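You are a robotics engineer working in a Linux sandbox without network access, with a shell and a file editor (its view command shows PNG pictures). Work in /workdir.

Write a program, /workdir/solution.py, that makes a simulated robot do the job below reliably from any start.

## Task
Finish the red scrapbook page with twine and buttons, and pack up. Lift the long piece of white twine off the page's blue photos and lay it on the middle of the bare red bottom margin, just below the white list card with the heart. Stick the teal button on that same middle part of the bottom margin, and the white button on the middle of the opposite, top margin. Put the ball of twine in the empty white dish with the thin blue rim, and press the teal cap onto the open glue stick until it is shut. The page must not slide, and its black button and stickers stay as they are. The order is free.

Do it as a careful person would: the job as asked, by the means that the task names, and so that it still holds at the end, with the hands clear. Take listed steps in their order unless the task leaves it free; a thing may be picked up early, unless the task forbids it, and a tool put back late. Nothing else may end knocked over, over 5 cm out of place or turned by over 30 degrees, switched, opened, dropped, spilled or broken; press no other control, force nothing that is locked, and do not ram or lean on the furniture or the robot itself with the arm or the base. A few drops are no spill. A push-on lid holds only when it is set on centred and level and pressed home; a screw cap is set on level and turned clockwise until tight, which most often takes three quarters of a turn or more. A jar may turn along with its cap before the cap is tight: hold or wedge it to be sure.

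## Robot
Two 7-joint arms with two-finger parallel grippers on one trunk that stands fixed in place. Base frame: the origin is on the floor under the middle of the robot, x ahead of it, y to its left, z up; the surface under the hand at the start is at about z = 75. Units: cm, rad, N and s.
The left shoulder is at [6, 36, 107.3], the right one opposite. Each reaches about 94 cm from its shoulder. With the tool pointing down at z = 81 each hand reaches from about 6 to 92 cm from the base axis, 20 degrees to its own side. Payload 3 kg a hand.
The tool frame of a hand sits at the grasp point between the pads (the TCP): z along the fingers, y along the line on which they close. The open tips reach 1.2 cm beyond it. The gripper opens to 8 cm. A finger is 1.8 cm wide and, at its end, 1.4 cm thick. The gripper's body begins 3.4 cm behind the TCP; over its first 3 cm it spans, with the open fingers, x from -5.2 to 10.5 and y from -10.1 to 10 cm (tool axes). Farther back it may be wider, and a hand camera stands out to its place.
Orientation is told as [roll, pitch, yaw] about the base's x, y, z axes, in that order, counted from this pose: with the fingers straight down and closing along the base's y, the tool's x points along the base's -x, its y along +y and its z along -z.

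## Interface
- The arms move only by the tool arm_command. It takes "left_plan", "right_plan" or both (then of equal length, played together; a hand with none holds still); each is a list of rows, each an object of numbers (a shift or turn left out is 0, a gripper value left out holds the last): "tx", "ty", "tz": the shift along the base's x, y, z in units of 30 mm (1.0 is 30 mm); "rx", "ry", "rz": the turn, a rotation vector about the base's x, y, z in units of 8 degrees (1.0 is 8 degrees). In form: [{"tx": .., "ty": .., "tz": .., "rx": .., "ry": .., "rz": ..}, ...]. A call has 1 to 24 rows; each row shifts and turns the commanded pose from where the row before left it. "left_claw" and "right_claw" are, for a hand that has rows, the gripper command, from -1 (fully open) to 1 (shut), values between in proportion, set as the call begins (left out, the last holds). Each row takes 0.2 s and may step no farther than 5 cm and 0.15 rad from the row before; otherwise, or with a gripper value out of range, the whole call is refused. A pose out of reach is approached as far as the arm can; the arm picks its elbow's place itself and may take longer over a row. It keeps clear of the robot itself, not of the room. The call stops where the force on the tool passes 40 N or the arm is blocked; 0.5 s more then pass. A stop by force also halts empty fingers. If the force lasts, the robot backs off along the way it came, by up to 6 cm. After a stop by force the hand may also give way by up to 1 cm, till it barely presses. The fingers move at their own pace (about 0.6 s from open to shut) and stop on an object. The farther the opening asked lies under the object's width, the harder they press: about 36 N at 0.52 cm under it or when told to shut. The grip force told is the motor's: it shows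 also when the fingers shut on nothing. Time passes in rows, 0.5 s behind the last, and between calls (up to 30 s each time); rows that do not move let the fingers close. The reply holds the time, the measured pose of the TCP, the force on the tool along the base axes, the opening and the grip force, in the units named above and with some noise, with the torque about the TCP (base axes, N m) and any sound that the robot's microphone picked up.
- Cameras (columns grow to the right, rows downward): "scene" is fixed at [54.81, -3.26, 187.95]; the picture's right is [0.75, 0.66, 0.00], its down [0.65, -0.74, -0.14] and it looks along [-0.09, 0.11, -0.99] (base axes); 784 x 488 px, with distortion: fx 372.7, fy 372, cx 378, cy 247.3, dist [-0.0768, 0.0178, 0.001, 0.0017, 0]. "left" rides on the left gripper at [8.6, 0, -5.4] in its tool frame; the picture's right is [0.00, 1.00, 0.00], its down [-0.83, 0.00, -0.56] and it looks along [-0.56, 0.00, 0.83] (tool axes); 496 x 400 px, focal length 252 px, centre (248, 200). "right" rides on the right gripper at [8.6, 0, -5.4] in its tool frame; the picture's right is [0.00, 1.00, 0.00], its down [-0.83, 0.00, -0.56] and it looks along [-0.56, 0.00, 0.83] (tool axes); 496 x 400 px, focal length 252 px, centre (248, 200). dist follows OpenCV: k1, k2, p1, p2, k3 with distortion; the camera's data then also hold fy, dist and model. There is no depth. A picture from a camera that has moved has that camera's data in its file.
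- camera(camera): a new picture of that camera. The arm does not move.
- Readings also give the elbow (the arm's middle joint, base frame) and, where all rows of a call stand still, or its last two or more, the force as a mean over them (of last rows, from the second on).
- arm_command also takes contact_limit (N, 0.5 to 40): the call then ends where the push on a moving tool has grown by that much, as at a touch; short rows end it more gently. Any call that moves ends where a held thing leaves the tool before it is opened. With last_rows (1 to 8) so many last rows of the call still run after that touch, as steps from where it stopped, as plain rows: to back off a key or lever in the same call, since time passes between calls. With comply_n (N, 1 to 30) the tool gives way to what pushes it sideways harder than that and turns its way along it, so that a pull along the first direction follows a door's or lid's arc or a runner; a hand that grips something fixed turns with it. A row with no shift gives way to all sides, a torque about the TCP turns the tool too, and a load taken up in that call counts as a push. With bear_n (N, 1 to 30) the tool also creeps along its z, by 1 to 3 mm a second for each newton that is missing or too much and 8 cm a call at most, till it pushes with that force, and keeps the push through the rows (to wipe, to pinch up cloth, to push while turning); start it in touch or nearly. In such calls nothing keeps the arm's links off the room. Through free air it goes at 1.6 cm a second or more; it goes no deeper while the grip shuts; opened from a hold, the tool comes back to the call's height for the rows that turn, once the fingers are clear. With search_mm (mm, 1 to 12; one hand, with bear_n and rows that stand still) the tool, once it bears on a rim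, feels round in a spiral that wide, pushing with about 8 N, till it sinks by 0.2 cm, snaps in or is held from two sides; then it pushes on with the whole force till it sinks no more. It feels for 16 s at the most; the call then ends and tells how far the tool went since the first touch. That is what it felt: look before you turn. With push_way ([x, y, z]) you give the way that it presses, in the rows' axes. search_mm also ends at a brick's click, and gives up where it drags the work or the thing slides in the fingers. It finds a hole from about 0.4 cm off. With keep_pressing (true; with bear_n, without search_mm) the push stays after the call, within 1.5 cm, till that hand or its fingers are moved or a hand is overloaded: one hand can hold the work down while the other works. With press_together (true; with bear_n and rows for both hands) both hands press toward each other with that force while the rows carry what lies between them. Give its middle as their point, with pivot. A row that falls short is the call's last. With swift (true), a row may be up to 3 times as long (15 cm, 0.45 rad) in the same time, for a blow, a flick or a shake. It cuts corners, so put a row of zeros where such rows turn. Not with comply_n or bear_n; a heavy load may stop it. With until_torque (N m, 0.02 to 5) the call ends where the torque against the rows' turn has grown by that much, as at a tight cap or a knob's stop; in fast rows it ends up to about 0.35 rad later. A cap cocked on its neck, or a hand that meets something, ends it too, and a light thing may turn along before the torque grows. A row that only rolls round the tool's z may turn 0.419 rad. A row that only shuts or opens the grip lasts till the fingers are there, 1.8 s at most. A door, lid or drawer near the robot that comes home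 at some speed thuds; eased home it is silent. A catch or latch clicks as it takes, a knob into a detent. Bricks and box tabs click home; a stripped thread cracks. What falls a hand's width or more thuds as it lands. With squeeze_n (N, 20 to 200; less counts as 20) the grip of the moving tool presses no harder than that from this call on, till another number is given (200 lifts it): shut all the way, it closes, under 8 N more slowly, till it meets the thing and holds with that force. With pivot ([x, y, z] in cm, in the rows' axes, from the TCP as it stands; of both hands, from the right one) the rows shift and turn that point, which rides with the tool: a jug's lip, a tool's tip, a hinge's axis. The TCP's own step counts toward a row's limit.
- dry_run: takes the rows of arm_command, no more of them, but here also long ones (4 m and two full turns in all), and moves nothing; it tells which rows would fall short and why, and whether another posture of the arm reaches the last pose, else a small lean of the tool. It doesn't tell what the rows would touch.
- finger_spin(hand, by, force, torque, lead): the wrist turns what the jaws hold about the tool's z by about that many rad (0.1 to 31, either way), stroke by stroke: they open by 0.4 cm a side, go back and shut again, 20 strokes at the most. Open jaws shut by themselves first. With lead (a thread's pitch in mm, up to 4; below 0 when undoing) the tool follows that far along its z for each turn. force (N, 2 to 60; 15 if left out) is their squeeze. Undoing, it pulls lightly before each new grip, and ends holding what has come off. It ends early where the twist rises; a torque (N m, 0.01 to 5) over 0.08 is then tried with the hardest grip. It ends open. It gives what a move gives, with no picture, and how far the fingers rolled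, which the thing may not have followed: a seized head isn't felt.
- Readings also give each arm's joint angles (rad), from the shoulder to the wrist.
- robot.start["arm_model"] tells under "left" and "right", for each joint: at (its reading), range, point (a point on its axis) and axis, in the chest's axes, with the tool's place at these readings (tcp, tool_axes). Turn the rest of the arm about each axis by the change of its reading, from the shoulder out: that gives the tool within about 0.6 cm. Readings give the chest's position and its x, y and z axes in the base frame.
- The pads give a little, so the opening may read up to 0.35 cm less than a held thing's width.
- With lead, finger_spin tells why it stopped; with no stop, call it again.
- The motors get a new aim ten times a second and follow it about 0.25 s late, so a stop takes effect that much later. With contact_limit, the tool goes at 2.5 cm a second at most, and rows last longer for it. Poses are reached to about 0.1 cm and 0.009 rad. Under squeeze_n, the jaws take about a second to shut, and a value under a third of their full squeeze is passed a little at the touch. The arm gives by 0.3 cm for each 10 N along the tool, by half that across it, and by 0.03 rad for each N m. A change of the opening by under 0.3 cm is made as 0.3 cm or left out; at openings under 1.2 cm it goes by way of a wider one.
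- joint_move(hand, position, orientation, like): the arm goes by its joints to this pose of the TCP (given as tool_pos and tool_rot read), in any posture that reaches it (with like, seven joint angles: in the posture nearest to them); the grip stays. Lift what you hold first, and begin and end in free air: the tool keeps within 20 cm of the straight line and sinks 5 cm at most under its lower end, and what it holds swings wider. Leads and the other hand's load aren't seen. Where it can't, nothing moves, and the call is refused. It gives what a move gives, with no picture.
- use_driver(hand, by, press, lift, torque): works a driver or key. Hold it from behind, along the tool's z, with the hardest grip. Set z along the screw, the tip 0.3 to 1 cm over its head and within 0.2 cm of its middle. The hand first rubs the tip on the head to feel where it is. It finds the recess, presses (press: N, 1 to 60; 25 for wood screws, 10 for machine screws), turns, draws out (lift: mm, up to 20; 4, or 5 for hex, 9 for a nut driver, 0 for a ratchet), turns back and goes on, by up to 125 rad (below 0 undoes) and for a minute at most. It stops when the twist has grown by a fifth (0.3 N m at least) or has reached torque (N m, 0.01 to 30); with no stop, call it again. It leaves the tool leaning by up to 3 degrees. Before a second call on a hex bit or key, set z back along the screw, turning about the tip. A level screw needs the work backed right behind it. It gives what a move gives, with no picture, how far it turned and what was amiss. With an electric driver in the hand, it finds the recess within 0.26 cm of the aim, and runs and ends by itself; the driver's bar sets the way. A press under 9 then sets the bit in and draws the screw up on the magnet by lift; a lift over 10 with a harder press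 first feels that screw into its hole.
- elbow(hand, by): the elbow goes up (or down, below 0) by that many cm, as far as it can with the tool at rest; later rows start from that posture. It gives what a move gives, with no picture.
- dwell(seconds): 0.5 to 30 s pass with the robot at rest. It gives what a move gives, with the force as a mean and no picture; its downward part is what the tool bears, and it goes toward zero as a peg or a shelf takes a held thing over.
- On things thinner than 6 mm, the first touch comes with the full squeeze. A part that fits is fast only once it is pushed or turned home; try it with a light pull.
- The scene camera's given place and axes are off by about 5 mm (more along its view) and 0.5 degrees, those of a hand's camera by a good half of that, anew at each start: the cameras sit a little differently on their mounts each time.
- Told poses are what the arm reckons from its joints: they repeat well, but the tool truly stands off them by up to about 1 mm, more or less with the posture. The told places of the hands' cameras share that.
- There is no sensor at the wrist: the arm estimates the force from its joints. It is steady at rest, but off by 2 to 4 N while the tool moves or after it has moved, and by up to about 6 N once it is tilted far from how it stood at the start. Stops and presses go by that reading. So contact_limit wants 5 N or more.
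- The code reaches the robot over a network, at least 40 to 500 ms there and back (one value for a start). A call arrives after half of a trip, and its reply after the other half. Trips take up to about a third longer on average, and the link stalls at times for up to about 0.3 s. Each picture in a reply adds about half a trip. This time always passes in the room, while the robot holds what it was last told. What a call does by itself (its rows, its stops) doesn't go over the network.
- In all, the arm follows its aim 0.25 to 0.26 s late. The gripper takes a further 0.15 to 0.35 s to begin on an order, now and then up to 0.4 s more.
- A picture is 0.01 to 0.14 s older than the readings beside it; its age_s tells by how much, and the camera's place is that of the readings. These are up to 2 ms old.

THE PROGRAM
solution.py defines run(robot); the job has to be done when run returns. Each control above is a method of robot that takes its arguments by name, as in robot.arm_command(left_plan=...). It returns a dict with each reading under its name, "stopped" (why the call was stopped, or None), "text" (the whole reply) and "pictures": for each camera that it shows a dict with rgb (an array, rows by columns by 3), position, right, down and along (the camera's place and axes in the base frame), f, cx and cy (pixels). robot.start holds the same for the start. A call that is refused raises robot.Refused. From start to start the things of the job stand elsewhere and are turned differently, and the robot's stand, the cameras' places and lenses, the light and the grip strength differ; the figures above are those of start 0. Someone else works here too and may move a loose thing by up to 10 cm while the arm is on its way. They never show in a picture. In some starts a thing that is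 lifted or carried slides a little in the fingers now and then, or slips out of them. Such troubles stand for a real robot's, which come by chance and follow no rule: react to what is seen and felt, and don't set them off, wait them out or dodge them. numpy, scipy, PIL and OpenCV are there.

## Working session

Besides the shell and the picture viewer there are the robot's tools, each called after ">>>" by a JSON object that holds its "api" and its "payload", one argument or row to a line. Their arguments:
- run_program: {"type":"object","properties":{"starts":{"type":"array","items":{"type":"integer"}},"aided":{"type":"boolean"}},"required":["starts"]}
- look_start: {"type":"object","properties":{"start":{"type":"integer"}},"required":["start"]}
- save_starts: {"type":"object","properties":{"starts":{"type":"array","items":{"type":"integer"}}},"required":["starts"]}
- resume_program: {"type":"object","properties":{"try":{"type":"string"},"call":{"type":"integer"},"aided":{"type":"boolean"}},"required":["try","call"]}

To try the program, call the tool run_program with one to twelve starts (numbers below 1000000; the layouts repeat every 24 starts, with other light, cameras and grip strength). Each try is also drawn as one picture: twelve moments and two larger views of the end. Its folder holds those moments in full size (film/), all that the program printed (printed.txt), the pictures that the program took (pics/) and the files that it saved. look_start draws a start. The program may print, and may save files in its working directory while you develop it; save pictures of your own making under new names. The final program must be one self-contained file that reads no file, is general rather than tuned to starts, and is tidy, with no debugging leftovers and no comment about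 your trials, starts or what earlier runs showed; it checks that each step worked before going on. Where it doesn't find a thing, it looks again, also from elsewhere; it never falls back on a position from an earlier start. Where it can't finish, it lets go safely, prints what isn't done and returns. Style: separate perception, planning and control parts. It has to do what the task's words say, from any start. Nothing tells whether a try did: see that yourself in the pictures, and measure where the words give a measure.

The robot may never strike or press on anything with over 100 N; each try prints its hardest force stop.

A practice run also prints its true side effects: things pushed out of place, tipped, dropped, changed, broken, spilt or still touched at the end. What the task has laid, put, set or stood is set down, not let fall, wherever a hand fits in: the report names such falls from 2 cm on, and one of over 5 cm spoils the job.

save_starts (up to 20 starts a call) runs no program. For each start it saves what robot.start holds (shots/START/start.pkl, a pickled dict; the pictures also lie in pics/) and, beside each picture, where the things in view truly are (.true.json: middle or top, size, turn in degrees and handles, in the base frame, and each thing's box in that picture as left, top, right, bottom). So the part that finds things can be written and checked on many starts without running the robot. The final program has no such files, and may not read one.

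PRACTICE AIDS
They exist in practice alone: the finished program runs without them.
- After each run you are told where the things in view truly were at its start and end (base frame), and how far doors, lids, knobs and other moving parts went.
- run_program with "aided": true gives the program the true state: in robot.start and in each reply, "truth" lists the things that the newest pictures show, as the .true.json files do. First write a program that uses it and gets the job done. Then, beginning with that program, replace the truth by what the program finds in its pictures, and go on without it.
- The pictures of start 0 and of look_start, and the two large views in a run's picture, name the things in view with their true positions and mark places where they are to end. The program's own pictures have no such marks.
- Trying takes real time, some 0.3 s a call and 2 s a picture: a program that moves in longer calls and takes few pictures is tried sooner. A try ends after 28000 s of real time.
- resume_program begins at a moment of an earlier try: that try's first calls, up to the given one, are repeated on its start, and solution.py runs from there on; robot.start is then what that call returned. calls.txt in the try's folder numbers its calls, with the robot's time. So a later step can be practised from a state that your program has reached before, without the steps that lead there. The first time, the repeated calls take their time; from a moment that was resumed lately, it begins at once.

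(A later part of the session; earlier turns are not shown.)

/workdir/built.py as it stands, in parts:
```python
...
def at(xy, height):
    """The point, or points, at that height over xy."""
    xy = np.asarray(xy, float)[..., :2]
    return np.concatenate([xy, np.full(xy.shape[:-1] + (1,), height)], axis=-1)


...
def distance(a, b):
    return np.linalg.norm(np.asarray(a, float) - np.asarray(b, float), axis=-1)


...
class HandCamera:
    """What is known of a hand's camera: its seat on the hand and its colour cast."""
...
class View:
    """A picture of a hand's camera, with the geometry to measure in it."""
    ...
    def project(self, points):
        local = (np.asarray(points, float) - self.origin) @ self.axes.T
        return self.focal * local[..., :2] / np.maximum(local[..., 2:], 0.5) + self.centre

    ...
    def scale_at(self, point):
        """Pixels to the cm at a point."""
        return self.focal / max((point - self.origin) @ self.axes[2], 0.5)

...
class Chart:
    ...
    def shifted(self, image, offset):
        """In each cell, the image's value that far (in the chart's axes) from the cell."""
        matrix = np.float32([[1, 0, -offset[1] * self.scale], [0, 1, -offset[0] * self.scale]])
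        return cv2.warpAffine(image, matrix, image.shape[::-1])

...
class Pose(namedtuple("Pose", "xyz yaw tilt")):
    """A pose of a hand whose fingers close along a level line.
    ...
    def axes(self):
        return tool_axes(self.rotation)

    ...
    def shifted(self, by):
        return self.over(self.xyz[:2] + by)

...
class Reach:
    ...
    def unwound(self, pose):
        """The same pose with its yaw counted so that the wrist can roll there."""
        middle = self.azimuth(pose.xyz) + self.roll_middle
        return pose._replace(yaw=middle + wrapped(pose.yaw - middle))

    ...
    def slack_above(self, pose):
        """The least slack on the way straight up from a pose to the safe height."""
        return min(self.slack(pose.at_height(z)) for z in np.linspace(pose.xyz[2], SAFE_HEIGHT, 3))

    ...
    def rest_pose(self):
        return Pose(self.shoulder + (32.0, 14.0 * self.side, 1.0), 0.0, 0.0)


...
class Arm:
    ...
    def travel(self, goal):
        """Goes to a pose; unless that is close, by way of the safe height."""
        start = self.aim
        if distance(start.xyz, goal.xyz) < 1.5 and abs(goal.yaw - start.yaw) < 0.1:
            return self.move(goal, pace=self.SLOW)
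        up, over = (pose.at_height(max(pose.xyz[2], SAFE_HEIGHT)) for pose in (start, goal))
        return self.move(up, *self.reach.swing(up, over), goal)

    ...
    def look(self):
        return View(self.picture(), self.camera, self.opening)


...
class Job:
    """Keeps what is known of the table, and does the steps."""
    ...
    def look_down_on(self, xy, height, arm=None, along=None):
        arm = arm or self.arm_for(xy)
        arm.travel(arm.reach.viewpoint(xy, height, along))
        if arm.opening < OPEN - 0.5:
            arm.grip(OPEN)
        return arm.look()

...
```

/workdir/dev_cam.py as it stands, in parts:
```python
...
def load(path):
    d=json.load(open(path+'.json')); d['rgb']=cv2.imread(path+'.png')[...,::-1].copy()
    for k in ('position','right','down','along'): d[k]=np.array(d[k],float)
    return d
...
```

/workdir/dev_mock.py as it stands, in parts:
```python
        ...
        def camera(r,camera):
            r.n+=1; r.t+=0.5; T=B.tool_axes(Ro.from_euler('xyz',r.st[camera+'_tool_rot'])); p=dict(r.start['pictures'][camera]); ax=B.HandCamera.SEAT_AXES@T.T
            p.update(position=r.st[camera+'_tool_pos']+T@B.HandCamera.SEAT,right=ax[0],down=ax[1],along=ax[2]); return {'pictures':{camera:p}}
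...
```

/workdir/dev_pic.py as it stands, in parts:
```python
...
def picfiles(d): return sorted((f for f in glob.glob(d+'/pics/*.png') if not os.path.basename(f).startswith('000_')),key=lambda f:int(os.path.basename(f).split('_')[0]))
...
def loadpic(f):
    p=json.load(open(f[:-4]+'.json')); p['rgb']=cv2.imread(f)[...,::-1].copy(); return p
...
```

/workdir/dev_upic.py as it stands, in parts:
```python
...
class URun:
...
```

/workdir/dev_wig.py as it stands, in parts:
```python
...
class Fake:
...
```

View /workdir/view/a.png

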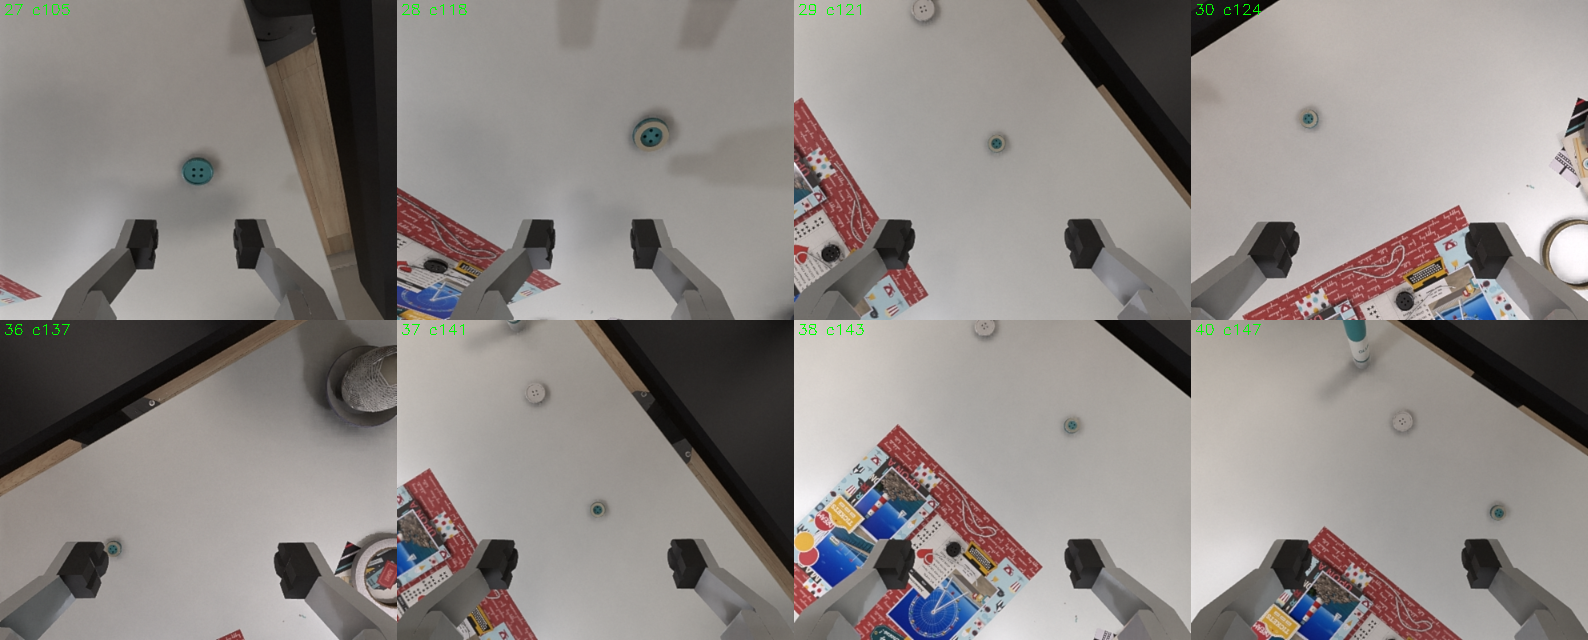

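```bash
cd /workdir && cat src/0_head.py src/1_see.py
```

```text
"""Finish the scrapbook page with twine and buttons, and pack up.

The file has four parts: perception (pictures to places), planning (places to hand poses),
control (poses to arm commands) and the job, which uses the three step by step.
Lengths are in cm, angles in rad, and all places are in the robot's base frame.
"""
import itertools
from collections import namedtuple
from functools import partial

import cv2
import numpy as np
from scipy.optimize import least_squares
from scipy.spatial.transform import Rotation

TABLE = 75.0            # height of the table top
TIP = 1.2               # the fingertips reach this far beyond the TCP
OPEN = 8.0              # widest opening of a gripper
UP = np.array([0.0, 0.0, 1.0])

Size = namedtuple("Size", "radius height")
SIZES = {
    "teal button": Size(1.15, 0.55),
    "white button": Size(1.5, 0.55),
    "ball": Size(3.6, 6.6),
    "dish": Size(5.5, 2.4),
    "stick": Size(1.2, 8.2),
    "cap": Size(1.22, 3.5),
}
CAP_SEAT = 6.2          # height of the stick's collar, on which the shut cap sits
CAP_BEVEL = 0.06        # the rounded edge of the cap's top
DISH_FLOOR = TABLE + 0.8
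PAGE_TOP = TABLE + 0.05
TWINE_LENGTH = 22.0
TRACE_STEP = 0.2        # between the points of the twine's line

# Parts of the page, in its own axes (toward its top, toward its left) from its middle.
Patch = namedtuple("Patch", "middle half")
PAGE_HALF = 15.25
LIST_CARD = Patch(np.array([-4.8, 2.0]), np.array([5.1, 3.7]))
PHOTOS = Patch(np.array([-0.5, -7.5]), np.array([9.5, 3.5]))
PHOTO_MAT = Patch(np.array([-0.9, -8.8]), np.array([10.3, 6.45]))
BOTTOM_MARGIN = Patch(np.array([-12.95, 1.3]), np.array([2.2, 5.5]))
TOP_MARGIN = Patch(np.array([13.15, -2.25]), np.array([1.6, 6.0]))
LAYERS = [(Patch(np.zeros(2), np.full(2, PAGE_HALF)), PAGE_TOP), (LIST_CARD, TABLE + 0.2),
          (PHOTO_MAT, TABLE + 0.4)]
KEEP_OFF = [Patch(np.array([-0.05, -11.2]), np.array([2.1, 2.7])),      # the ticket sticker
            Patch(np.array([-7.8, 4.0]), np.array([1.6, 1.6])),         # the black button
            Patch(np.array([-5.4, 5.6]), np.array([2.3, 4.9]))]         # the short piece of twine


def at(xy, height):
    """The point, or points, at that height over xy."""
    xy = np.asarray(xy, float)[..., :2]
    return np.concatenate([xy, np.full(xy.shape[:-1] + (1,), height)], axis=-1)


def heading(angle):
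    """The level unit vector, or vectors, of that angle."""
    return np.stack([np.cos(angle), np.sin(angle)], axis=-1)


def distance(a, b):
    return np.linalg.norm(np.asarray(a, float) - np.asarray(b, float), axis=-1)


def wrapped(angle):
    return (angle + np.pi) % (2 * np.pi) - np.pi


def compass(count):
    """So many level unit vectors, evenly spread."""
    return heading(np.arange(count) * 2 * np.pi / count)


def square_grid(middle, half, step):
    """Places a step apart, up to `half` from the middle along x and y."""
    count = round(half / step)
    return np.asarray(middle) + step * np.mgrid[-count:count + 1, -count:count + 1].reshape(2, -1).T


def cylinder(foot, radius, low, high):
    """Points on the two rims of an upright cylinder, at those heights over its foot."""
    return foot + np.vstack([at(radius * compass(32), height) for height in (low, high)])


def tool_axes(rotation):
    """The tool's x, y and z (columns) for an orientation as the robot counts it."""
    return rotation.as_matrix() @ np.diag([-1.0, 1.0, -1.0])


# ======================================================================================
# Perception: cameras
# ======================================================================================

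class HandCamera:
    """What is known of a hand's camera: its seat on the hand and its colour cast."""

    SEAT = np.array([8.6, 0.0, -5.36])
    SEAT_AXES = np.array([[0.0, 1.0, 0.0], [-0.8268, 0.0, -0.5625], [-0.5625, 0.0, 0.8268]])
    # Points of a pad (tool axes, y from its inner face) that make its outline in a picture.
    PAD_INSIDE, PAD_TIP, PAD_HEEL = (-0.17, -0.14, 1.03), (0.6, 0.6, 1.21), (-0.96, 0.6, -0.45)

    def __init__(self, offset):
        self.offset = offset        # of the told place from where the arm's readings put it
        self.slip = np.zeros(3)     # true seat less told seat, in the camera's axes
        self.white = np.full(3, 160.0, np.float32)

    def calibrate(self, pictures):
        """Takes white from the table and the true seat from where the open pads show."""
        stack = np.array([p["rgb"] for p in pictures], np.float32)
        pixels = stack[:, :240:3, ::3].reshape(-1, 3)
        brightest = pixels.max(axis=1)
        table = (np.ptp(pixels, axis=1) < 0.3 * brightest) & (brightest > 50) & (brightest < 245)
        if table.any():
            self.white = np.median(pixels[table], axis=0)
        backlit = stack.mean(axis=-1).max(axis=0)

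        def outline(slip):
            self.slip = slip
            view = View(pictures[0], self, OPEN)
            marks = []
            for sign in (-1, 1):
                local = [(x, sign * (y + OPEN / 2), z)
                         for x, y, z in (self.PAD_INSIDE, self.PAD_TIP, self.PAD_HEEL)]
                inside, tip, heel = view.project(view.from_tool(local))
                marks += [inside[0], tip[1], heel[1]]
            return np.array(marks)

        told = outline(np.zeros(3))
        seen = np.r_[self._pad_edges(backlit, *told[:3], 1), self._pad_edges(backlit, *told[3:], -1)]
        fit = least_squares(lambda slip: np.r_[(outline(slip) - seen) / 0.5, slip / 0.3],
                            np.zeros(3), loss="soft_l1")
        trusted = np.abs(fit.fun[:6]).max() < 6
        self.slip = fit.x if trusted else np.zeros(3)
        return trusted

    @staticmethod
    def _pad_edges(grey, inside, tip, heel, inward):
        """The innermost column and the first and last row of a dark pad near those given."""
        zoom = 4
        left, top = int(inside - 20 * inward) - 45, int(tip) - 28
        window = cv2.resize(grey[top:int(heel) + 28, left:left + 90], None, fx=zoom, fy=zoom,
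                            interpolation=cv2.INTER_CUBIC)
        dark = (window < np.percentile(window, (10, 75)).mean()).astype(np.uint8)
        _, labels, stats, _ = cv2.connectedComponentsWithStats(
            cv2.morphologyEx(dark, cv2.MORPH_OPEN, np.ones((9, 9))))
        if len(stats) < 2:
            return np.zeros(3)
        pad = labels == 1 + stats[1:, cv2.CC_STAT_AREA].argmax()
        columns = np.flatnonzero(pad.any(axis=0))
        edge = columns[-1] if inward > 0 else columns[0]
        strip = np.take(pad, edge - inward * np.arange(14 * zoom, 19 * zoom), axis=1, mode="clip")
        first = np.median(strip.argmax(axis=0))
        last = len(pad) - np.median(strip[::-1].argmax(axis=0))
        return np.array([edge + (inward > 0), first, last]) / zoom + (left, top, top) - 0.5


class View:
    """A picture of a hand's camera, with the geometry to measure in it."""

    def __init__(self, picture, camera, opening):
        told = np.array(picture["position"], float) - camera.offset
        self.axes = np.array([picture[name] for name in ("right", "down", "along")], float)
        self.origin = told + camera.slip @ self.axes
        self.focal = picture["f"]
        self.centre = np.array([picture["cx"], picture["cy"]]) - 0.5
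        self.tool = self.axes.T @ camera.SEAT_AXES
        self.tcp = told - self.tool @ camera.SEAT
        self.colour = np.asarray(picture["rgb"], np.float32) / camera.white
        self.clear = np.ones(self.colour.shape[:2], np.uint8)      # 0 where fingers hide the room
        for sign in (-1, 1):
            pad = list(itertools.product((-1.0, 1.0), (-0.05, 1.55), (-0.6, 1.3)))
            root = list(itertools.product((-1.3, 1.3), (0.0, 3.0), (-3.4,)))
            self.hide(self.from_tool((np.array(pad + root) + (0, opening / 2, 0)) * (1, sign, 1)))

    def from_tool(self, points):
        return self.tcp + np.asarray(points, float) @ self.tool.T

    def project(self, points):
        local = (np.asarray(points, float) - self.origin) @ self.axes.T
        return self.focal * local[..., :2] / np.maximum(local[..., 2:], 0.5) + self.centre

    def on_plane(self, pixel, height):
        """Where the ray through a pixel meets the level plane at that height."""
        ray = np.append((np.asarray(pixel) - self.centre) / self.focal, 1.0) @ self.axes
        return (self.origin + ray * (height - self.origin[2]) / min(ray[2], -0.05))[:2]

    def scale_at(self, point):
        """Pixels to the cm at a point."""
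        return self.focal / max((point - self.origin) @ self.axes[2], 0.5)

    def frames(self, points):
        """Whether all these points lie within the picture."""
        pixels = self.project(points)
        return bool(((pixels > 3) & (pixels < np.array(self.clear.shape[::-1]) - 4)).all())

    def hide(self, points):
        """Marks what lies behind the convex body with these corners as unseen."""
        hull = cv2.convexHull(np.round(self.project(points)).astype(np.int32))
        cv2.fillConvexPoly(self.clear, hull, 0)
        cv2.polylines(self.clear, [hull], True, 0, 3)


class Chart:
    """What a view shows of a level plane, redrawn to scale from straight above."""

    def __init__(self, view, middle, half, height, scale, axes=np.eye(2)):
        self.middle, self.scale, self.axes = np.asarray(middle, float), scale, axes
        self.mid_cell = np.round(np.broadcast_to(half, 2) * scale).astype(int)
        cells = np.moveaxis(np.indices(2 * self.mid_cell + 1), 0, -1)
        self.places = self.place(cells)
        pixels = np.clip(view.project(at(self.places, height)), -9, 9999).astype(np.float32)
        self.colour = cv2.remap(view.colour, pixels, None, cv2.INTER_LINEAR,
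                                borderMode=cv2.BORDER_REPLICATE)
        self.seen = cv2.remap(view.clear, pixels, None, cv2.INTER_NEAREST).astype(np.float32)
        self.light = np.log(np.maximum(self.colour.mean(axis=-1), 0) + 0.03)

    def place(self, cell):
        return self.middle + (np.asarray(cell) - self.mid_cell) / self.scale @ self.axes

    def cell(self, xy):
        return (np.asarray(xy) - self.middle) @ self.axes.T * self.scale + self.mid_cell

    def blur(self, image, sigma):
        return soften(image, sigma * self.scale)

    def shifted(self, image, offset):
        """In each cell, the image's value that far (in the chart's axes) from the cell."""
        matrix = np.float32([[1, 0, -offset[1] * self.scale], [0, 1, -offset[0] * self.scale]])
        return cv2.warpAffine(image, matrix, image.shape[::-1])

    def ring_mean(self, image, inner, outer):
        """In each cell, the mean over what is seen of the ring round it."""
        reach = int(np.ceil(outer * self.scale))
        radius = np.hypot(*np.ogrid[-reach:reach + 1, -reach:reach + 1]) / self.scale
        ring = ((radius >= inner) & (radius <= outer)).astype(np.float32)
        total, count = (cv2.filter2D(part, -1, ring / ring.sum(), borderType=cv2.BORDER_CONSTANT)
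                        for part in (image.astype(np.float32) * self.seen, self.seen))
        return total / np.maximum(count, 0.05)

    def rim(self, image, bright, dark, step, least_seen, worst=-1):
        """In each cell, how much of the way round it the image falls by `step` between two radii."""
        image = self.blur(image, 0.05)
        votes = count = 0
        for way in compass(32):
            seen = self.shifted(self.seen, way * bright) * self.shifted(self.seen, way * dark)
            fall = self.shifted(image, way * bright) - self.shifted(image, way * dark)
            votes, count = votes + seen * np.clip(fall / step, worst, 1), count + seen
        return votes / np.maximum(count, 32 * least_seen)

    def centre_of(self, image, cell, reach):
        """The middle, finer than a cell, of the image's peak within reach of a cell."""
        near = distance(self.places, self.place(cell)) <= reach
        weight = np.maximum(image[near] - 0.5 * (image[near].max() + np.median(image[near])), 1e-9)
        return weight @ self.places[near] / weight.sum()

    def peaks(self, score, least, apart=2.0, most=4):
        """The cells of the highest separate peaks, with their scores."""
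        score = score.copy()
        for _ in range(most):
            cell = np.unravel_index(score.argmax(), score.shape)
            if score[cell] < least:
                return
            yield cell, float(score[cell])
            score[distance(self.places, self.place(cell)) < apart] = 0


def sample(image, pixels):
    return cv2.remap(image, pixels.astype(np.float32), None, cv2.INTER_LINEAR)


def soften(image, sigma):
    return cv2.GaussianBlur(np.ascontiguousarray(image), (0, 0), sigma)


def ramp(value, none, full):
    """0 at `none`, 1 at `full` and beyond."""
    return np.clip((value - none) / (full - none), 0, 1)


def saturation(colour):
    return np.ptp(colour, axis=-1) / (colour.max(axis=-1) + 0.05)


def tealness(colour):
    """About 0 on grey and blue, 0.4 and more on teal, whatever the light."""
    red, green, blue = np.moveaxis(colour, -1, 0)
    return (np.minimum(green, blue) - red - np.abs(green - blue)) / (green + 0.08)


def redness(colour):
    red, green, blue = np.moveaxis(colour, -1, 0)
    return (red - np.maximum(green, blue) - np.abs(green - blue)) / (red + 0.08)


# ======================================================================================
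# Perception: the loose things
# ======================================================================================

Sighting = namedtuple("Sighting", "xy score")


def find_ball(view, near, reach, foot):
    """The ball is a round, pale patch of fine grain, whichever way up it lies."""
    radius, height = SIZES["ball"]
    light = np.log(view.colour.mean(axis=-1) + 0.03)
    grain = soften(np.abs(soften(light, 0.8) - soften(light, 1.8)), 1.0)
    grain = np.log(grain / np.median(grain) + 1) * view.clear
    tinted = ramp(saturation(soften(view.colour, 1.0)), 0.15, 0.25)

    def match(places):
        centres = at(places, foot + height / 2)
        sight = centres - view.origin
        right = np.cross(sight, view.axes[1])
        across = np.stack([right, np.cross(sight, right)], axis=1)
        across /= np.linalg.norm(across, axis=-1, keepdims=True)
        swell = 1 / np.sqrt(1 - np.minimum(radius ** 2 / (sight ** 2).sum(axis=-1), 0.5))
        spokes = swell[:, None, None] * (compass(32) @ across)
        *body, inner, outer = (view.project(centres[:, None] + ring * spokes)
                               for ring in (0.4 * radius, 0.7 * radius, radius, radius + 0.5))
        seen = sample(view.clear, inner) * sample(view.clear, outer)
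        outline = seen * np.tanh((sample(grain, inner) - sample(grain, outer)) / 0.5)
        body = np.hstack([*body, inner])
        return (outline.sum(axis=1) / np.maximum(seen.sum(axis=1), 24)
                * ramp(np.percentile(sample(grain, body), 40, axis=1), 1.0, 1.35)
                * ramp(sample(tinted, body).mean(axis=1), 0.25, 0.12))

    places = square_grid(near, reach + 0.5, 0.5)
    places = square_grid(places[match(places).argmax()], 0.6, 0.06)
    scores = match(places)
    weights = np.maximum(scores - 0.9 * scores.max(), 1e-9)
    return [Sighting(weights @ places / weights.sum(), scores.max())] if scores.max() > 0.7 else []


def find_dish(view, near, reach, least_seen=0.85, empty=True):
    """The dish shows a thin dark rim; while it is empty, round a plain white inside."""
    radius, height = SIZES["dish"]
    chart = Chart(view, near, reach + radius + 0.5, TABLE + height, 8)
    inward = chart.rim(chart.light, radius - 0.4, radius - 0.08, 0.1, least_seen, worst=0)
    outward = chart.rim(chart.light, radius + 0.25, radius - 0.08, 0.1, least_seen, worst=0)
    if empty:
        grain = np.abs(chart.light - chart.blur(chart.light, 0.4))
        score = ((inward + 0.3 * outward)
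                 * ramp(chart.ring_mean(saturation(chart.colour), 0.0, radius - 0.5), 0.25, 0.15)
                 * ramp(chart.ring_mean(grain, 0.0, radius - 0.8), 0.07, 0.04)
                 * ramp(chart.ring_mean(chart.light, 0.0, radius - 0.5), -1.2, -0.8))
    else:
        score = 0.8 * (inward + outward)
    return [Sighting(chart.centre_of(score, cell, 0.6), min(value, 1.0))
            for cell, value in chart.peaks(score, 0.65)]


def button_holes(chart):
    """In each cell, how well four dark holes in a plain face match, from 0 to 1."""
    reach = int(0.8 * chart.scale)
    places = np.moveaxis(np.mgrid[-reach:reach + 1, -reach:reach + 1], 0, -1) / chart.scale
    face = (np.linalg.norm(places, axis=-1) <= 0.8).astype(np.float32)
    light = chart.light - chart.blur(chart.light, 0.6)
    mean = cv2.filter2D(light, -1, face / face.sum())
    spread = np.sqrt(np.maximum(cv2.filter2D(light ** 2, -1, face / face.sum()) - mean ** 2, 0))
    best = np.zeros_like(light)
    for turn in np.arange(6) * np.pi / 12:
        holes = 0.36 * heading(turn + np.arange(4) * np.pi / 2)
        model = -sum(np.exp(-0.5 * (distance(places, hole) / 0.13) ** 2) for hole in holes)
        model = (model - model[face > 0].mean()) * face
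        model /= np.sqrt((model ** 2).sum() * face.sum())
        best = np.maximum(best, cv2.filter2D(light, -1, model.astype(np.float32)))
    return best / np.hypot(spread, 0.008) * cv2.erode(chart.seen, np.ones((reach, reach)))


def find_button(name, view, near, reach, foot=TABLE):
    """A button shows four holes in a round face of its colour."""
    radius, height = SIZES[name]
    chart = Chart(view, near, reach + 2.5, foot + height - 0.05, 12)
    holes = button_holes(chart)
    if name == "teal button":
        teal = tealness(chart.colour)
        face = (chart.rim(teal, radius - 0.35, radius + 0.45, 0.1, least_seen=0.5)
                * ramp(chart.ring_mean(teal, 0.0, radius - 0.2), 0.1, 0.25))
    else:
        face = (chart.rim(chart.light, radius - 0.45, radius + 0.15, 0.05, least_seen=0.5)
                * ramp(chart.ring_mean(saturation(chart.colour), 0.0, radius - 0.3), 0.2, 0.12)
                * ramp(chart.ring_mean(np.abs(chart.light - chart.blur(chart.light, 0.15)), 0.75, 0.95),
                       0.06, 0.03))
    return [Sighting(chart.centre_of(holes, cell, 0.3), value)
            for cell, value in chart.peaks(ramp(holes, 0.2, 0.75) * face, 0.45)
            if view.frames(cylinder(at(chart.place(cell), foot), radius, 0.0, height))]


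# Shapes are stacks of cylinders, the lowest first.
Part = namedtuple("Part", "radius low high teal")
CAP_SHAPE = [Part(SIZES["cap"].radius, 0.0, SIZES["cap"].height, True)]
STICK_SHAPE = [Part(1.17, 5.85, 6.1, True), Part(0.92, 6.1, 7.3, True),     # its collar and neck
               Part(0.82, 7.3, SIZES["stick"].height, False)]               # its glue
SHUT_STICK_SHAPE = [Part(SIZES["cap"].radius, CAP_SEAT - 0.3, CAP_SEAT + SIZES["cap"].height, True)]


def fit_teal(view, shape, xy):
    """Moves a shape over the table from a place till its teal parts match the picture's.

    The score is how well (0 to 1) the drawn and the seen teal then overlap.
    """
    zoom = 4
    corners = view.project(np.vstack([cylinder(at(xy, TABLE), *part[:3]) for part in shape]))
    scale = view.scale_at(at(xy, TABLE + shape[0].high))
    limit = np.array(view.clear.shape[::-1])
    low = np.clip(corners.min(axis=0) - 1.5 * scale, 0, limit).astype(int)
    high = np.clip(corners.max(axis=0) + 1.5 * scale, 0, limit).astype(int)
    if (high - low).min() < 8:
        return Sighting(xy, 0.0)
    window = np.s_[low[1]:high[1], low[0]:high[0]]
    clear, teal = view.clear[window], ramp(tealness(view.colour[window]), 0.07, 0.27)

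    def drawn(place):
        canvas = np.zeros((high - low)[::-1] * zoom, np.uint8)
        for part in shape:
            points = (view.project(cylinder(at(place, TABLE), *part[:3])) - low + 0.5) * zoom - 0.5
            hull = cv2.convexHull(np.round(np.clip(points, -9999, 9999) * 16).astype(np.int32))
            cv2.fillConvexPoly(canvas, hull, 255 * part.teal, shift=4)
        return cv2.resize(canvas, tuple(high - low), interpolation=cv2.INTER_AREA) / np.float32(255)

    for sigma in np.maximum(scale * np.repeat((0.4, 0.2, 0.1, 0.05), 2), 0.8):
        slopes = np.array([soften((drawn(xy + step) - drawn(xy - step)) * clear, sigma).ravel() / 0.1
                           for step in 0.05 * np.eye(2)])
        misfit = soften((teal - drawn(xy)) * clear, sigma).ravel()
        xy = xy + np.clip(np.linalg.solve(slopes @ slopes.T + np.eye(2), slopes @ misfit), -0.5, 0.5)
    model = drawn(xy)
    around = clear * cv2.dilate(model, np.ones((2 * int(0.5 * scale) + 1,) * 2))
    union = max((np.maximum(model, teal) * around).sum(), 0.5 * model.sum(), 1.0)
    return Sighting(xy, float((np.minimum(model, teal) * clear).sum() / union))


def teal_blobs(view, height, near, reach):
    """The places, at that height, of the teal blobs that may be a cap or a collar."""
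    teal = (soften(tealness(view.colour), 0.8) > 0.22).astype(np.uint8) * view.clear
    _, _, stats, middles = cv2.connectedComponentsWithStats(teal)
    for area, middle in zip(stats[1:, cv2.CC_STAT_AREA], middles[1:]):
        xy = view.on_plane(middle, height)
        if distance(xy, near) < reach + 1 and 0.4 < area / view.scale_at(at(xy, height)) ** 2 < 30:
            yield xy


def find_upright(shape, view, near, reach):
    """An upright thing on the table with teal parts of that shape."""
    height = TABLE + (shape[0].low + max(part.high for part in shape if part.teal)) / 2
    fits = [fit_teal(view, shape, xy) for xy in teal_blobs(view, height, near, reach)]
    return [fit for fit in fits
            if fit.score > 0.55 and view.frames(cylinder(at(fit.xy, TABLE), *shape[0][:3]))]


def find_held_cap(view, foot):
    """The foot of the upright cap in the fingers, which is expected at that point, or None.

    The cap gleams, but it is always poor in red, so that colour rises across its outline.
    """
    radius, height = SIZES["cap"]
    red = soften(view.colour[..., 0], 0.7)
    rims = cylinder(foot, radius, 0.0, height - CAP_BEVEL)
    pixels = view.project(rims)
    loops = pixels.reshape(2, -1, 2)
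    chords = (np.roll(loops, 1, axis=1) - np.roll(loops, -1, axis=1)).reshape(-1, 2)
    normals = chords[:, ::-1] * (1, -1) / np.linalg.norm(chords, axis=1, keepdims=True)
    normals *= np.sign((normals * (pixels - pixels.mean(axis=0))).sum(axis=1, keepdims=True))
    outline = cv2.convexHull(pixels.astype(np.float32), returnPoints=False).ravel()
    outline = outline[sample(view.clear, (pixels + 3 * normals)[None, outline])[0] > 0]
    shift = np.zeros(3)
    for step in (0.06, 0.015):
        shifts = shift + step * np.mgrid[-10:11, -10:11, -10:11].reshape(3, -1).T
        edges = view.project(rims[outline] + shifts[:, None])
        outside, inside = sample(red, edges + normals[outline]), sample(red, edges - normals[outline])
        rises = np.maximum(outside - inside, 0)
        votes = rises / (rises + 0.15)
        best = (votes.mean(axis=1) - 0.1 * np.linalg.norm(shifts, axis=1)).argmax()
        shift = shifts[best]
    lower_rim = votes[best, outline < len(rims) // 2]
    return foot + shift if lower_rim.sum() > 4 else None


def find(name, view, near, reach, foot=TABLE):
    """All sightings of a loose thing within reach of a place, the best first."""
    if name == "ball":
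        found = find_ball(view, near, reach, foot)
    elif name == "dish":
        found = find_dish(view, near, reach)
    elif name in ("cap", "stick"):
        found = find_upright(CAP_SHAPE if name == "cap" else STICK_SHAPE, view, near, reach)
    else:
        found = find_button(name, view, near, reach, foot)
    return sorted((s for s in found if distance(s.xy, near) <= reach), key=lambda s: -s.score)


def most_agreed(sightings):
    """The place that the sightings of several views support best, or None."""
    if not sightings:
        return None
    places = np.array([s.xy for s in sightings])
    weights = np.array([s.score for s in sightings]) ** 4
    support = (distance(places[:, None], places[None]) < 1.5) * weights
    best = support[support.sum(axis=1).argmax()]
    return best @ places / best.sum()
```

```bash
cd /workdir && cat dev_wig.py | head -60; cat dev_pic.py; cat dev_mock.py | head -120
```

```text
"""Resume with the twine hanging over the first station; lay it by a variant and measure."""
import os,sys,pickle,json,numpy as np,cv2
import built as B
np.set_printoptions(precision=2,suppress=True,linewidth=200)
def prepare(name):
    from dev_upic import URun
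    r=URun(name)
    for i in range(15,len(r.files)):
        v=r.view(i)
        if v.origin[2]>110:
            mid,pg=B.find_page(v)
            if pg: break
    v1=r.view(i+1); sh=B.drift(*(B.page_chart(e,pg,B.BOTTOM_MARGIN) for e in (v1,v))); pg=B.Page(pg.place(sh),pg.angle)
    pickle.dump((pg,B.page_chart(v1,pg,B.BOTTOM_MARGIN),r.cam['right']),open(f'/workdir/data/wig_{name}.pkl','wb')); print(name,'resume at',r.calls[i+2]+7)
class Fake:
    def __init__(s,robot):
        s.r=robot; s.Refused=robot.Refused; s.start=dict(robot.start); base=pickle.load(open('/workdir/shots/0/start.pkl','rb'))
        s.start['arm_model']=base['arm_model']; s.start['pictures']=base['pictures']; s.start.setdefault('chest position',base['chest position'])
    def __getattr__(s,n): return getattr(s.r,n)
def measure(arm,pg,before,tag):
    arm.travel(arm.reach.viewpoint(pg.place(B.BOTTOM_MARGIN.middle),18,pg.angle)); arm.grip(8.0); v=arm.look()
    sh=B.drift(B.page_chart(v,pg,B.BOTTOM_MARGIN),before); p2=B.Page(pg.place(sh),pg.angle); ch=B.page_chart(v,p2,B.BOTTOM_MARGIN); t=B.find_laid_twine(ch,before)
    im=np.uint8(np.clip(ch.colour[...,::-1]*170,0,255)).copy(); h=B.BOTTOM_MARGIN.half*20
    cv2.rectangle(im,(int(260-h[1]),int(180-h[0])),(int(260+h[1]),int(180+h[0])),(0,255,0),1)
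    im=im[105:275,70:450].copy(); share=0
    if t is not None:
        t,_=B.hook_last(t); l=p2.local(t)-B.BOTTOM_MARGIN.middle; share=(p2.outside(B.BOTTOM_MARGIN,t)<0.1).mean(); d=l[-1]-l[-15]; x,g=B.button_spot(p2,t)
        line=f"{tag} slid {sh} share {share:.2f} tail {np.degrees(np.arctan2(d[1],d[0])):.0f} u {l[:,0].min():.1f}..{l[:,0].max():.1f} l {l[:,1].min():.1f}..{l[:,1].max():.1f} spot {p2.local(x)-B.BOTTOM_MARGIN.middle} {g:.2f}"
    else: line=tag+' none'
    cv2.putText(im,f'{tag} {share:.2f}',(3,12),0,0.45,(255,0,0),1); cv2.imwrite(f'lay_{tag}.png',im)
    return p2,t,line
def stations(pg,path):
    return [B.Pose(B.at(pg.place(B.BOTTOM_MARGIN.middle+(u,l)),B.TABLE+B.TIP+h),pg.angle+a,0.0) for u,l,h,a in path]
def run(robot):
    cfg=json.load(open('/workdir/wig.json')); robot=Fake(robot); arm=B.Arm(robot,'right'); best=None
    for name in cfg['names']:
        pg,before,cam=pickle.load(open(f'/workdir/data/wig_{name}.pkl','rb'))
        if abs(cfg['clock'][name]-robot.start['clock'])<0.3: break
    else: raise SystemExit('which start? %s'%robot.start['clock'])
    arm.camera=cam; first=stations(pg,[(0.3,-9.0,14.6,-0.7)])[0]
    turn=arm.aim.yaw-first.yaw; off=arm.aim.xyz[:2]-first.xyz[:2]
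    way=[p.shifted(off)._replace(yaw=p.yaw+turn) for p in stations(pg,cfg['path'])]
    if cfg.get('peek'): arm.look()
    arm.move(*way,pace=arm.SLOW)
    print('q',arm.read('joint angles'),'model roll %.2f'%(arm.aim.yaw-arm.reach.azimuth(arm.aim.xyz)-arm.reach.roll_middle))
    arm.grip(B.PINCH_OPENING); arm.back_off(3.0)
    print(measure(arm,pg,before,name[-3:]+cfg['tag'])[2])
if __name__=='__main__':
    for n in sys.argv[1:]: prepare(n)
import glob,re,os,json,cv2,numpy as np
def camcalls(d): return [(int(m[1]),m[2],m[3],l) for l in open(d+'/log.txt') if (m:=re.match(r'(\d+) (\S*) cam (\w)',l))]
def picfiles(d): return sorted((f for f in glob.glob(d+'/pics/*.png') if not os.path.basename(f).startswith('000_')),key=lambda f:int(os.path.basename(f).split('_')[0]))
def picfile(d,n): return picfiles(d)[[c[0] for c in camcalls(d)].index(n)]
def loadpic(f):
    p=json.load(open(f[:-4]+'.json')); p['rgb']=cv2.imread(f)[...,::-1].copy(); return p
def offset(d,side):
    known={'runs/019_start49':{'l':(0,-0.01,-0.02),'r':(0.02,0.11,0.01)},'runs/017_start0':{'l':(-0.06,0,-0.02),'r':(0.1,0.01,0.01)}}
    for l in open(d+'/log.txt'):
        if l.startswith('offset '+side): return np.array(l.split()[2:],float)
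    return np.array(known.get(d,{}).get(side,(0,0,0)),float)
class Run:
    """Views of a run as the program had them."""
    def __init__(s,d):
        import built as B
        s.d=d=d if d.startswith(('runs','data')) else 'runs/'+d.replace('_','_start'); s.calls=camcalls(d); s.files=dict(zip([c[0] for c in s.calls],picfiles(d))); s.cam={}; s.B=B
        for side in sorted({c[2] for c in s.calls}):
            s.cam[side]=B.HandCamera(offset(d,side)); s.cam[side].calibrate([loadpic(s.files[c[0]]) for c in s.calls if c[2]==side][:4])
        s.w={}; w=8.0; s.truth={}; tr={}
        for l in open(d+'/log.txt'):
            if m:=re.match(r'(\d+) .* arm .* w([\d.-]+) g',l): w=float(m[2])
            elif m:=re.match(r'(\d+) \S* cam',l):
                s.w[int(m[1])]=w; tr={**tr,**{k:np.array(json.loads(v)) for k,v in re.findall(r'(\w+):(\[[^\]]*\])',l)}}; s.truth[int(m[1])]=tr
    def where(s,pat): return [c[0] for c in s.calls if re.search(pat,c[1])]
    def view(s,n): return s.B.View(loadpic(s.files[n]),s.cam[next(c[2] for c in s.calls if c[0]==n)],s.w[n])
"""Control-flow smoke test: kinematic robot, perception replaced by the truth, random failures."""
import sys,pickle,numpy as np,built as B
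from scipy.spatial.transform import Rotation as Ro
from dev_truth import key
K=np.array([(7.2,-6.5),(-1.5,-6.1),(-2.7,-6.4),(-3.2,-8.2),(-4.2,-8.6),(-5.5,-5.0),(-4.8,-3.8),(-2.3,-2.3)]); L=np.r_[0,np.cumsum(B.distance(K[1:],K[:-1]))]; J0=np.array([np.interp(np.arange(0,L[-1],0.2),L,c) for c in K.T]).T
def go(s,pf,seed):
    rng=np.random.default_rng(seed); k=key(s); d=k['bm'][:2]-[56.8,5.4]; k.setdefault('cap',np.r_[d+[42,-24],0])
    W={n:k[n.split()[0]][:2].copy() for n in B.SIZES}; P=B.Page(d+[69.6,3.0],np.radians(-5)); bad=lambda:rng.random()<pf
    class Rob:
        class Refused(Exception): pass
        def __init__(r):
            r.start=pickle.load(open(f'shots/{s}/start.pkl','rb')); r.st=dict(r.start); r.held=None; r.n=0; r.t=0
        def arm_command(r,**kw):
            r.n+=1; side='left' if 'left_plan' in kw else 'right'; rows=kw[side+'_plan']; assert 1<=len(rows)<=24; r.t+=0.2*len(rows)+0.8
            p=np.array(r.st[side+'_tool_pos'],float); R=Ro.from_euler('xyz',r.st[side+'_tool_rot']); stop=None
            for w in rows:
                dp=3*np.array([w.get(a,0) for a in('tx','ty','tz')]); dr=np.radians(8*np.array([w.get(a,0) for a in('rx','ry','rz')]))
                assert np.linalg.norm(dp)<=5 and np.linalg.norm(dr)<=0.15,(dp,dr)
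                p=p+dp; R=Ro.from_rotvec(dr)*R
                floor={'ball':79.9,'cap':84.25 if B.distance(p[:2],W['stick'])<1 else 78}.get(r.held,76.9 if r.st[side+'_grip_width']<0.1 else 76.5 if R.as_matrix()[2,2]<0.97 else float(P.level(p[:2]))+1.22)
                if kw.get('contact_limit')==5 and p[2]<floor: stop='touch'; break
            if r.held and r.held!='x': W[r.held]=p[:2].copy()
            if r.held and rng.random()<pf/5: r.held=None; r.st[side+'_grip_width']=0; stop='slipped'
            if side+'_claw' in kw:
                assert -1<=kw[side+'_claw']<=1; w=(1-kw[side+'_claw'])*4; r.held=None
                if w==0 and p[2]<80:
                    for n in B.GRASPS:
                        if B.distance(W[n],p[:2])<1.5: r.held=n; w=B.GRASPS[n].width
                r.st[side+'_grip_width']=w
            r.st.update({side+'_tool_pos':p,side+'_tool_rot':R.as_euler('xyz'),'stopped':stop,'text':''}); return dict(r.st)
        def dry_run(r,**kw): return {'text':'fall short' if bad() else 'ok'}
        def joint_move(r,hand,position,orientation,like): r.st.update({hand+'_tool_pos':position,hand+'_tool_rot':orientation}); return dict(r.st)
        def camera(r,camera):
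            r.n+=1; r.t+=0.5; T=B.tool_axes(Ro.from_euler('xyz',r.st[camera+'_tool_rot'])); p=dict(r.start['pictures'][camera]); ax=B.HandCamera.SEAT_AXES@T.T
            p.update(position=r.st[camera+'_tool_pos']+T@B.HandCamera.SEAT,right=ax[0],down=ax[1],along=ax[2]); return {'pictures':{camera:p}}
    see=lambda n,near,reach:[] if bad() or B.distance(W[n],near)>reach else [B.Sighting(W[n].copy(),1.0)]
    B.find=lambda n,v,near,reach,*a,**k:see(n,near,reach); B.find_dish=lambda v,near,reach,**k:see('dish',near,reach); B.find_upright=lambda sh,v,near,reach:see('stick',near,reach)
    B.find_held_cap=lambda v,f:None if bad() else f; B.find_page=lambda v:(None,None) if bad() else (P.middle,P); B.drift=lambda *a:np.zeros(2)
    t=np.arange(110)*0.2; tw=lambda:P.place(B.BOTTOM_MARGIN.middle+rng.normal(0,0.7,2)+np.c_[1.4*np.sin(t/3.6),4.6*np.cos(t/3.6)])
    B.find_laid_twine=lambda *a:None if bad() else tw(); B.find_twine_on_photos=lambda *a:None if bad() else P.place(J0)
    r=Rob(); B.run(r); print('start',s,'calls',r.n,'time %.0f'%r.t)
if __name__=='__main__':
    for s in sys.argv[2:]: go(int(s),float(sys.argv[1]),int(s))
```

```bash
cd /workdir && cat > dev_res.py <<'E'
"""Resume harness: a Job with the cameras of an earlier unaided run."""
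import sys,pickle,json,traceback,numpy as np,cv2
import built as B, dev_run
from dev_wig import Fake
np.set_printoptions(precision=2,suppress=True,linewidth=200)
def prepare(name):
    from dev_upic import URun
    pickle.dump(URun(name).cam,open(f'/workdir/data/cam_{name}.pkl','wb'))
def job(robot,name,places):
    spy=dev_run.Spy(Fake(robot)); j=B.Job(spy); cams=pickle.load(open(f'/workdir/data/cam_{name}.pkl','rb'))
    for s,a in j.arms.items(): a.camera=cams[s]
    j.places={k:np.array(v,float) for k,v in places.items()}; j.spy=spy
    j.working=next((a for a in j.arms.values() if B.distance(a.aim.xyz,a.reach.rest_pose().xyz)>2),None)
    return j
def truth(j,side='right'):
    return {t['name']:t for t in j.spy.camera(camera=side).get('truth') or []}
if __name__=='__main__':
    for n in sys.argv[1:]: prepare(n)
E
python dev_res.py 040_168 040_165
cat > solution.py <<'E'
import sys; sys.path.insert(0,'/workdir')
from dev_res import *
def run(robot):
    j=job(robot,'040_168',{'stick':(37.7,-15.9),'cap':(40.6,-22.3)}); a=j.working
    v=j.look_down_on(j.places['cap'],17); t=truth(j); print(t.get('glue stick cap'))
    c=np.array(t['glue stick cap']['centre'])
    for k in range(8):
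        yaw=k*np.pi/4
        for tilt in (-0.1,):
            p=a.reach.unwound(B.Pose(B.at(c[:2],88.0),yaw,tilt)); look=B.HandCamera.SEAT_AXES[2]@p.axes.T; o=p.xyz+p.axes@B.HandCamera.SEAT
            hit=o+look*(76.2-o[2])/look[2]; p=p.shifted(c[:2]-hit[:2])
            print(k,p,'%.1f'%a.reach.slack_above(p))
            if a.reach.slack_above(p)>0:
                try: a.travel(p); a.look()
                except B.Trouble as e: print(e)
E
```

```text
(no output)
```

>>> {"api": "resume_program", "payload": {
  "try": "040_start168",
  "call": 65,
  "aided": true
}}

```text
start 168: the program ran to its end; ended at 165 s after 18 calls; force stops 0; side effects: glue stick/cap tipped; picture: runs/041_start168/film.png
truly, at the start (base frame, cm): long piece of twine middle [67.8, -3.1, 75.5]; page bottom margin top [56.8, 5.4, 75.0], turned -95.0 degrees; self-adhesive button middle [47.9, -3.6, 75.3], turned -9.0 degrees; page top margin top [82.5, -0.4, 75.0], turned -95.0 degrees; self-adhesive button middle [40.6, 12.3, 75.3], turned 81.0 degrees; ball of twine middle [43.7, 24.4, 78.3], turned 23.0 degrees; bead dish middle [40.9, 46.6, 76.2], turned -70.0 degrees; glue stick middle [37.7, -15.9, 79.1], turned -59.0 degrees; film strip paper middle [59.3, 33.9, 75.0], its own corners [[56.6, 34.8, 75.0], [57.7, 31.6, 75.0], [62.0, 33.1, 75.0], [61.0, 36.3, 75.0]], 100% lying open; paper camera middle [59.3, 36.2, 75.2], its own corners [[57.5, 38.4, 75.2], [56.4, 35.8, 75.2], [61.1, 33.9, 75.2], [62.2, 36.5, 75.3]], 100% lying open; paper clock face middle [59.5, 36.6, 75.1], its own corners [[58.1, 37.9, 75.1], [58.1, 35.1, 75.1], [61.0, 35.2, 75.2], [61.0, 38.1, 75.2]], 100% lying open; paper pennant middle [59.6, 36.7, 75.2], its own corners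 [[58.3, 36.7, 75.2], [58.3, 36.5, 75.2], [61.4, 35.5, 75.3], [60.4, 38.1, 75.2]], 100% lying open; black paper offcut middle [56.6, 38.6, 75.0], its own corners [[52.5, 39.2, 75.0], [55.8, 35.1, 75.0], [60.4, 37.5, 75.0], [57.6, 42.7, 75.0]], 100% lying open; paper film frame middle [63.2, 35.6, 75.3], its own corners [[61.7, 36.1, 75.2], [62.1, 34.4, 75.2], [64.6, 35.1, 75.3], [64.2, 36.9, 75.3]], 100% lying open; small paper flag middle [57.4, 39.3, 75.2], its own corners [[57.0, 39.0, 75.2], [57.0, 38.9, 75.2], [57.8, 38.6, 75.2], [57.7, 40.7, 75.2]], 100% lying open; round paper tag middle [62.7, 37.9, 75.3], its own corners [[60.8, 39.8, 75.2], [60.7, 35.8, 75.3], [64.7, 36.0, 75.4], [64.7, 40.1, 75.3]], 100% lying open
truly, at the end (base frame, cm): long piece of twine middle [67.8, -3.1, 75.5]; page bottom margin top [56.8, 5.4, 75.0], turned -95.0 degrees; self-adhesive button middle [47.9, -3.6, 75.3], turned -9.0 degrees; page top margin top [82.5, -0.4, 75.0], turned -95.0 degrees; self-adhesive button middle [40.6, 12.3, 75.3], turned 81.0 degrees; ball of twine middle [41.0, 46.7, 79.1], turned 57.0 degrees; bead dish middle [40.9, 46.6, 76.2], turned -70.0 degrees; glue stick middle [37.7, -15.9, 79.1], turned -59.0 degrees; glue stick cap middle [40.9, -22.2, 76.3], turned -149.0 degrees; self-adhesive button middle [67.0, -28.5, 75.3], turned -90.0 degrees; ticket booth sticker middle [68.3, -8.1, 75.6], turned -90.0 degrees; self-adhesive button middle [67.5, -33.5, 75.3], turned -65.0 degrees; scrapbook page middle [69.6, 3.0, 75.2], turned -95.0 degrees; self-adhesive button middle [62.1, 7.5, 75.4], turned -70.0 degrees; paper word strip middle [56.0, 41.4, 75.1], its own corners [[55.8, 42.8, 75.1], [55.7, 40.0, 75.1], [56.2, 39.9, 75.1], [56.3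, 42.8, 75.1]], 100% lying open; heart sticker middle [65.3, 5.0, 75.2], turned -90.0 degrees
truly, parts that move: press crank turns from 0 (shut) to 360 (open) degrees: 0 at the start, 0 to 0 on the way, 0 at the end
{'name': 'glue stick cap', 'centre': [40.9, -22.2, 76.3], 'size': [2.5, 2.5, 3.5], 'yaw': -149.0, 'tilt': 90, 'foot_top_z': [74.5, 78.0]}
0 Pose(xyz=array([ 36.36, -22.2 ,  88.  ]), yaw=np.float64(0.0), tilt=-0.1) 0.7
1 Pose(xyz=array([ 37.69, -25.41,  88.  ]), yaw=np.float64(0.7853981633974483), tilt=-0.1) 0.8
2 Pose(xyz=array([ 40.9 , -26.74,  88.  ]), yaw=np.float64(1.5707963267948966), tilt=-0.1) 3.6
3 Pose(xyz=array([ 44.11, -25.41,  88.  ]), yaw=np.float64(2.356194490192345), tilt=-0.1) 4.9
4 Pose(xyz=array([ 45.44, -22.2 ,  88.  ]), yaw=np.float64(3.141592653589793), tilt=-0.1) 5.7
5 Pose(xyz=array([ 44.11, -18.99,  88.  ]), yaw=np.float64(3.9269908169872414), tilt=-0.1) 0.8
6 Pose(xyz=array([ 40.9 , -17.66,  88.  ]), yaw=np.float64(-1.5707963267948966), tilt=-0.1) -1.6
7 Pose(xyz=array([ 37.69, -18.99,  88.  ]), yaw=np.float64(-0.7853981633974483), tilt=-0.1) 3.5
```

```bash
cd /workdir && cat > dev_crop.py <<'E'
"""dev_crop.py run camrun x y z [half]: crops round a point from all pictures of a resumed run"""
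import sys,pickle,cv2,numpy as np,built as B
from dev_pic import picfiles,loadpic
def views(run,camrun,w=8.0):
    cams=pickle.load(open(f'/workdir/data/cam_{camrun}.pkl','rb'))
    return [B.View(loadpic(f),cams[f[:-4].split('_')[-1]],w) for f in picfiles('runs/'+run.replace('_','_start'))]
def crop(v,p,half=3.0,size=240,gain=200,label=''):
    u=v.project(np.array(p,float)); s=v.scale_at(np.array(p,float))*half; k=size/2/s
    M=np.float32([[k,0,size/2-k*u[0]],[0,k,size/2-k*u[1]]])
    im=np.clip(cv2.warpAffine(v.colour,M,(size,size),flags=cv2.INTER_CUBIC)[...,::-1]*gain,0,255).astype(np.uint8).copy(); cv2.putText(im,label,(3,14),0,0.5,(0,0,255),1); return im
def sheet(T,n=6,out='view/a.png'):
    T=T+[T[0]*0]*(-len(T)%n); cv2.imwrite(out,np.vstack([np.hstack(T[k:k+n]) for k in range(0,len(T),n)]))
if __name__=='__main__':
    a=sys.argv; sheet([crop(v,a[3:6],gain=280,label=str(i)) for i,v in enumerate(views(a[1],a[2]))],5)
E
ls runs/041_start168/pics | head -30; python dev_crop.py 041_168 040_168 40.9 -22.2 76.2
```

```text
083_right.json
083_right.png
085_right.json
085_right.png
086_right.json
086_right.png
089_right.json
089_right.png
091_right.json
091_right.png
093_right.json
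093_right.png
096_right.json
096_right.png
098_right.json
098_right.png
100_right.json
100_right.png
104_right.json
104_right.png
```

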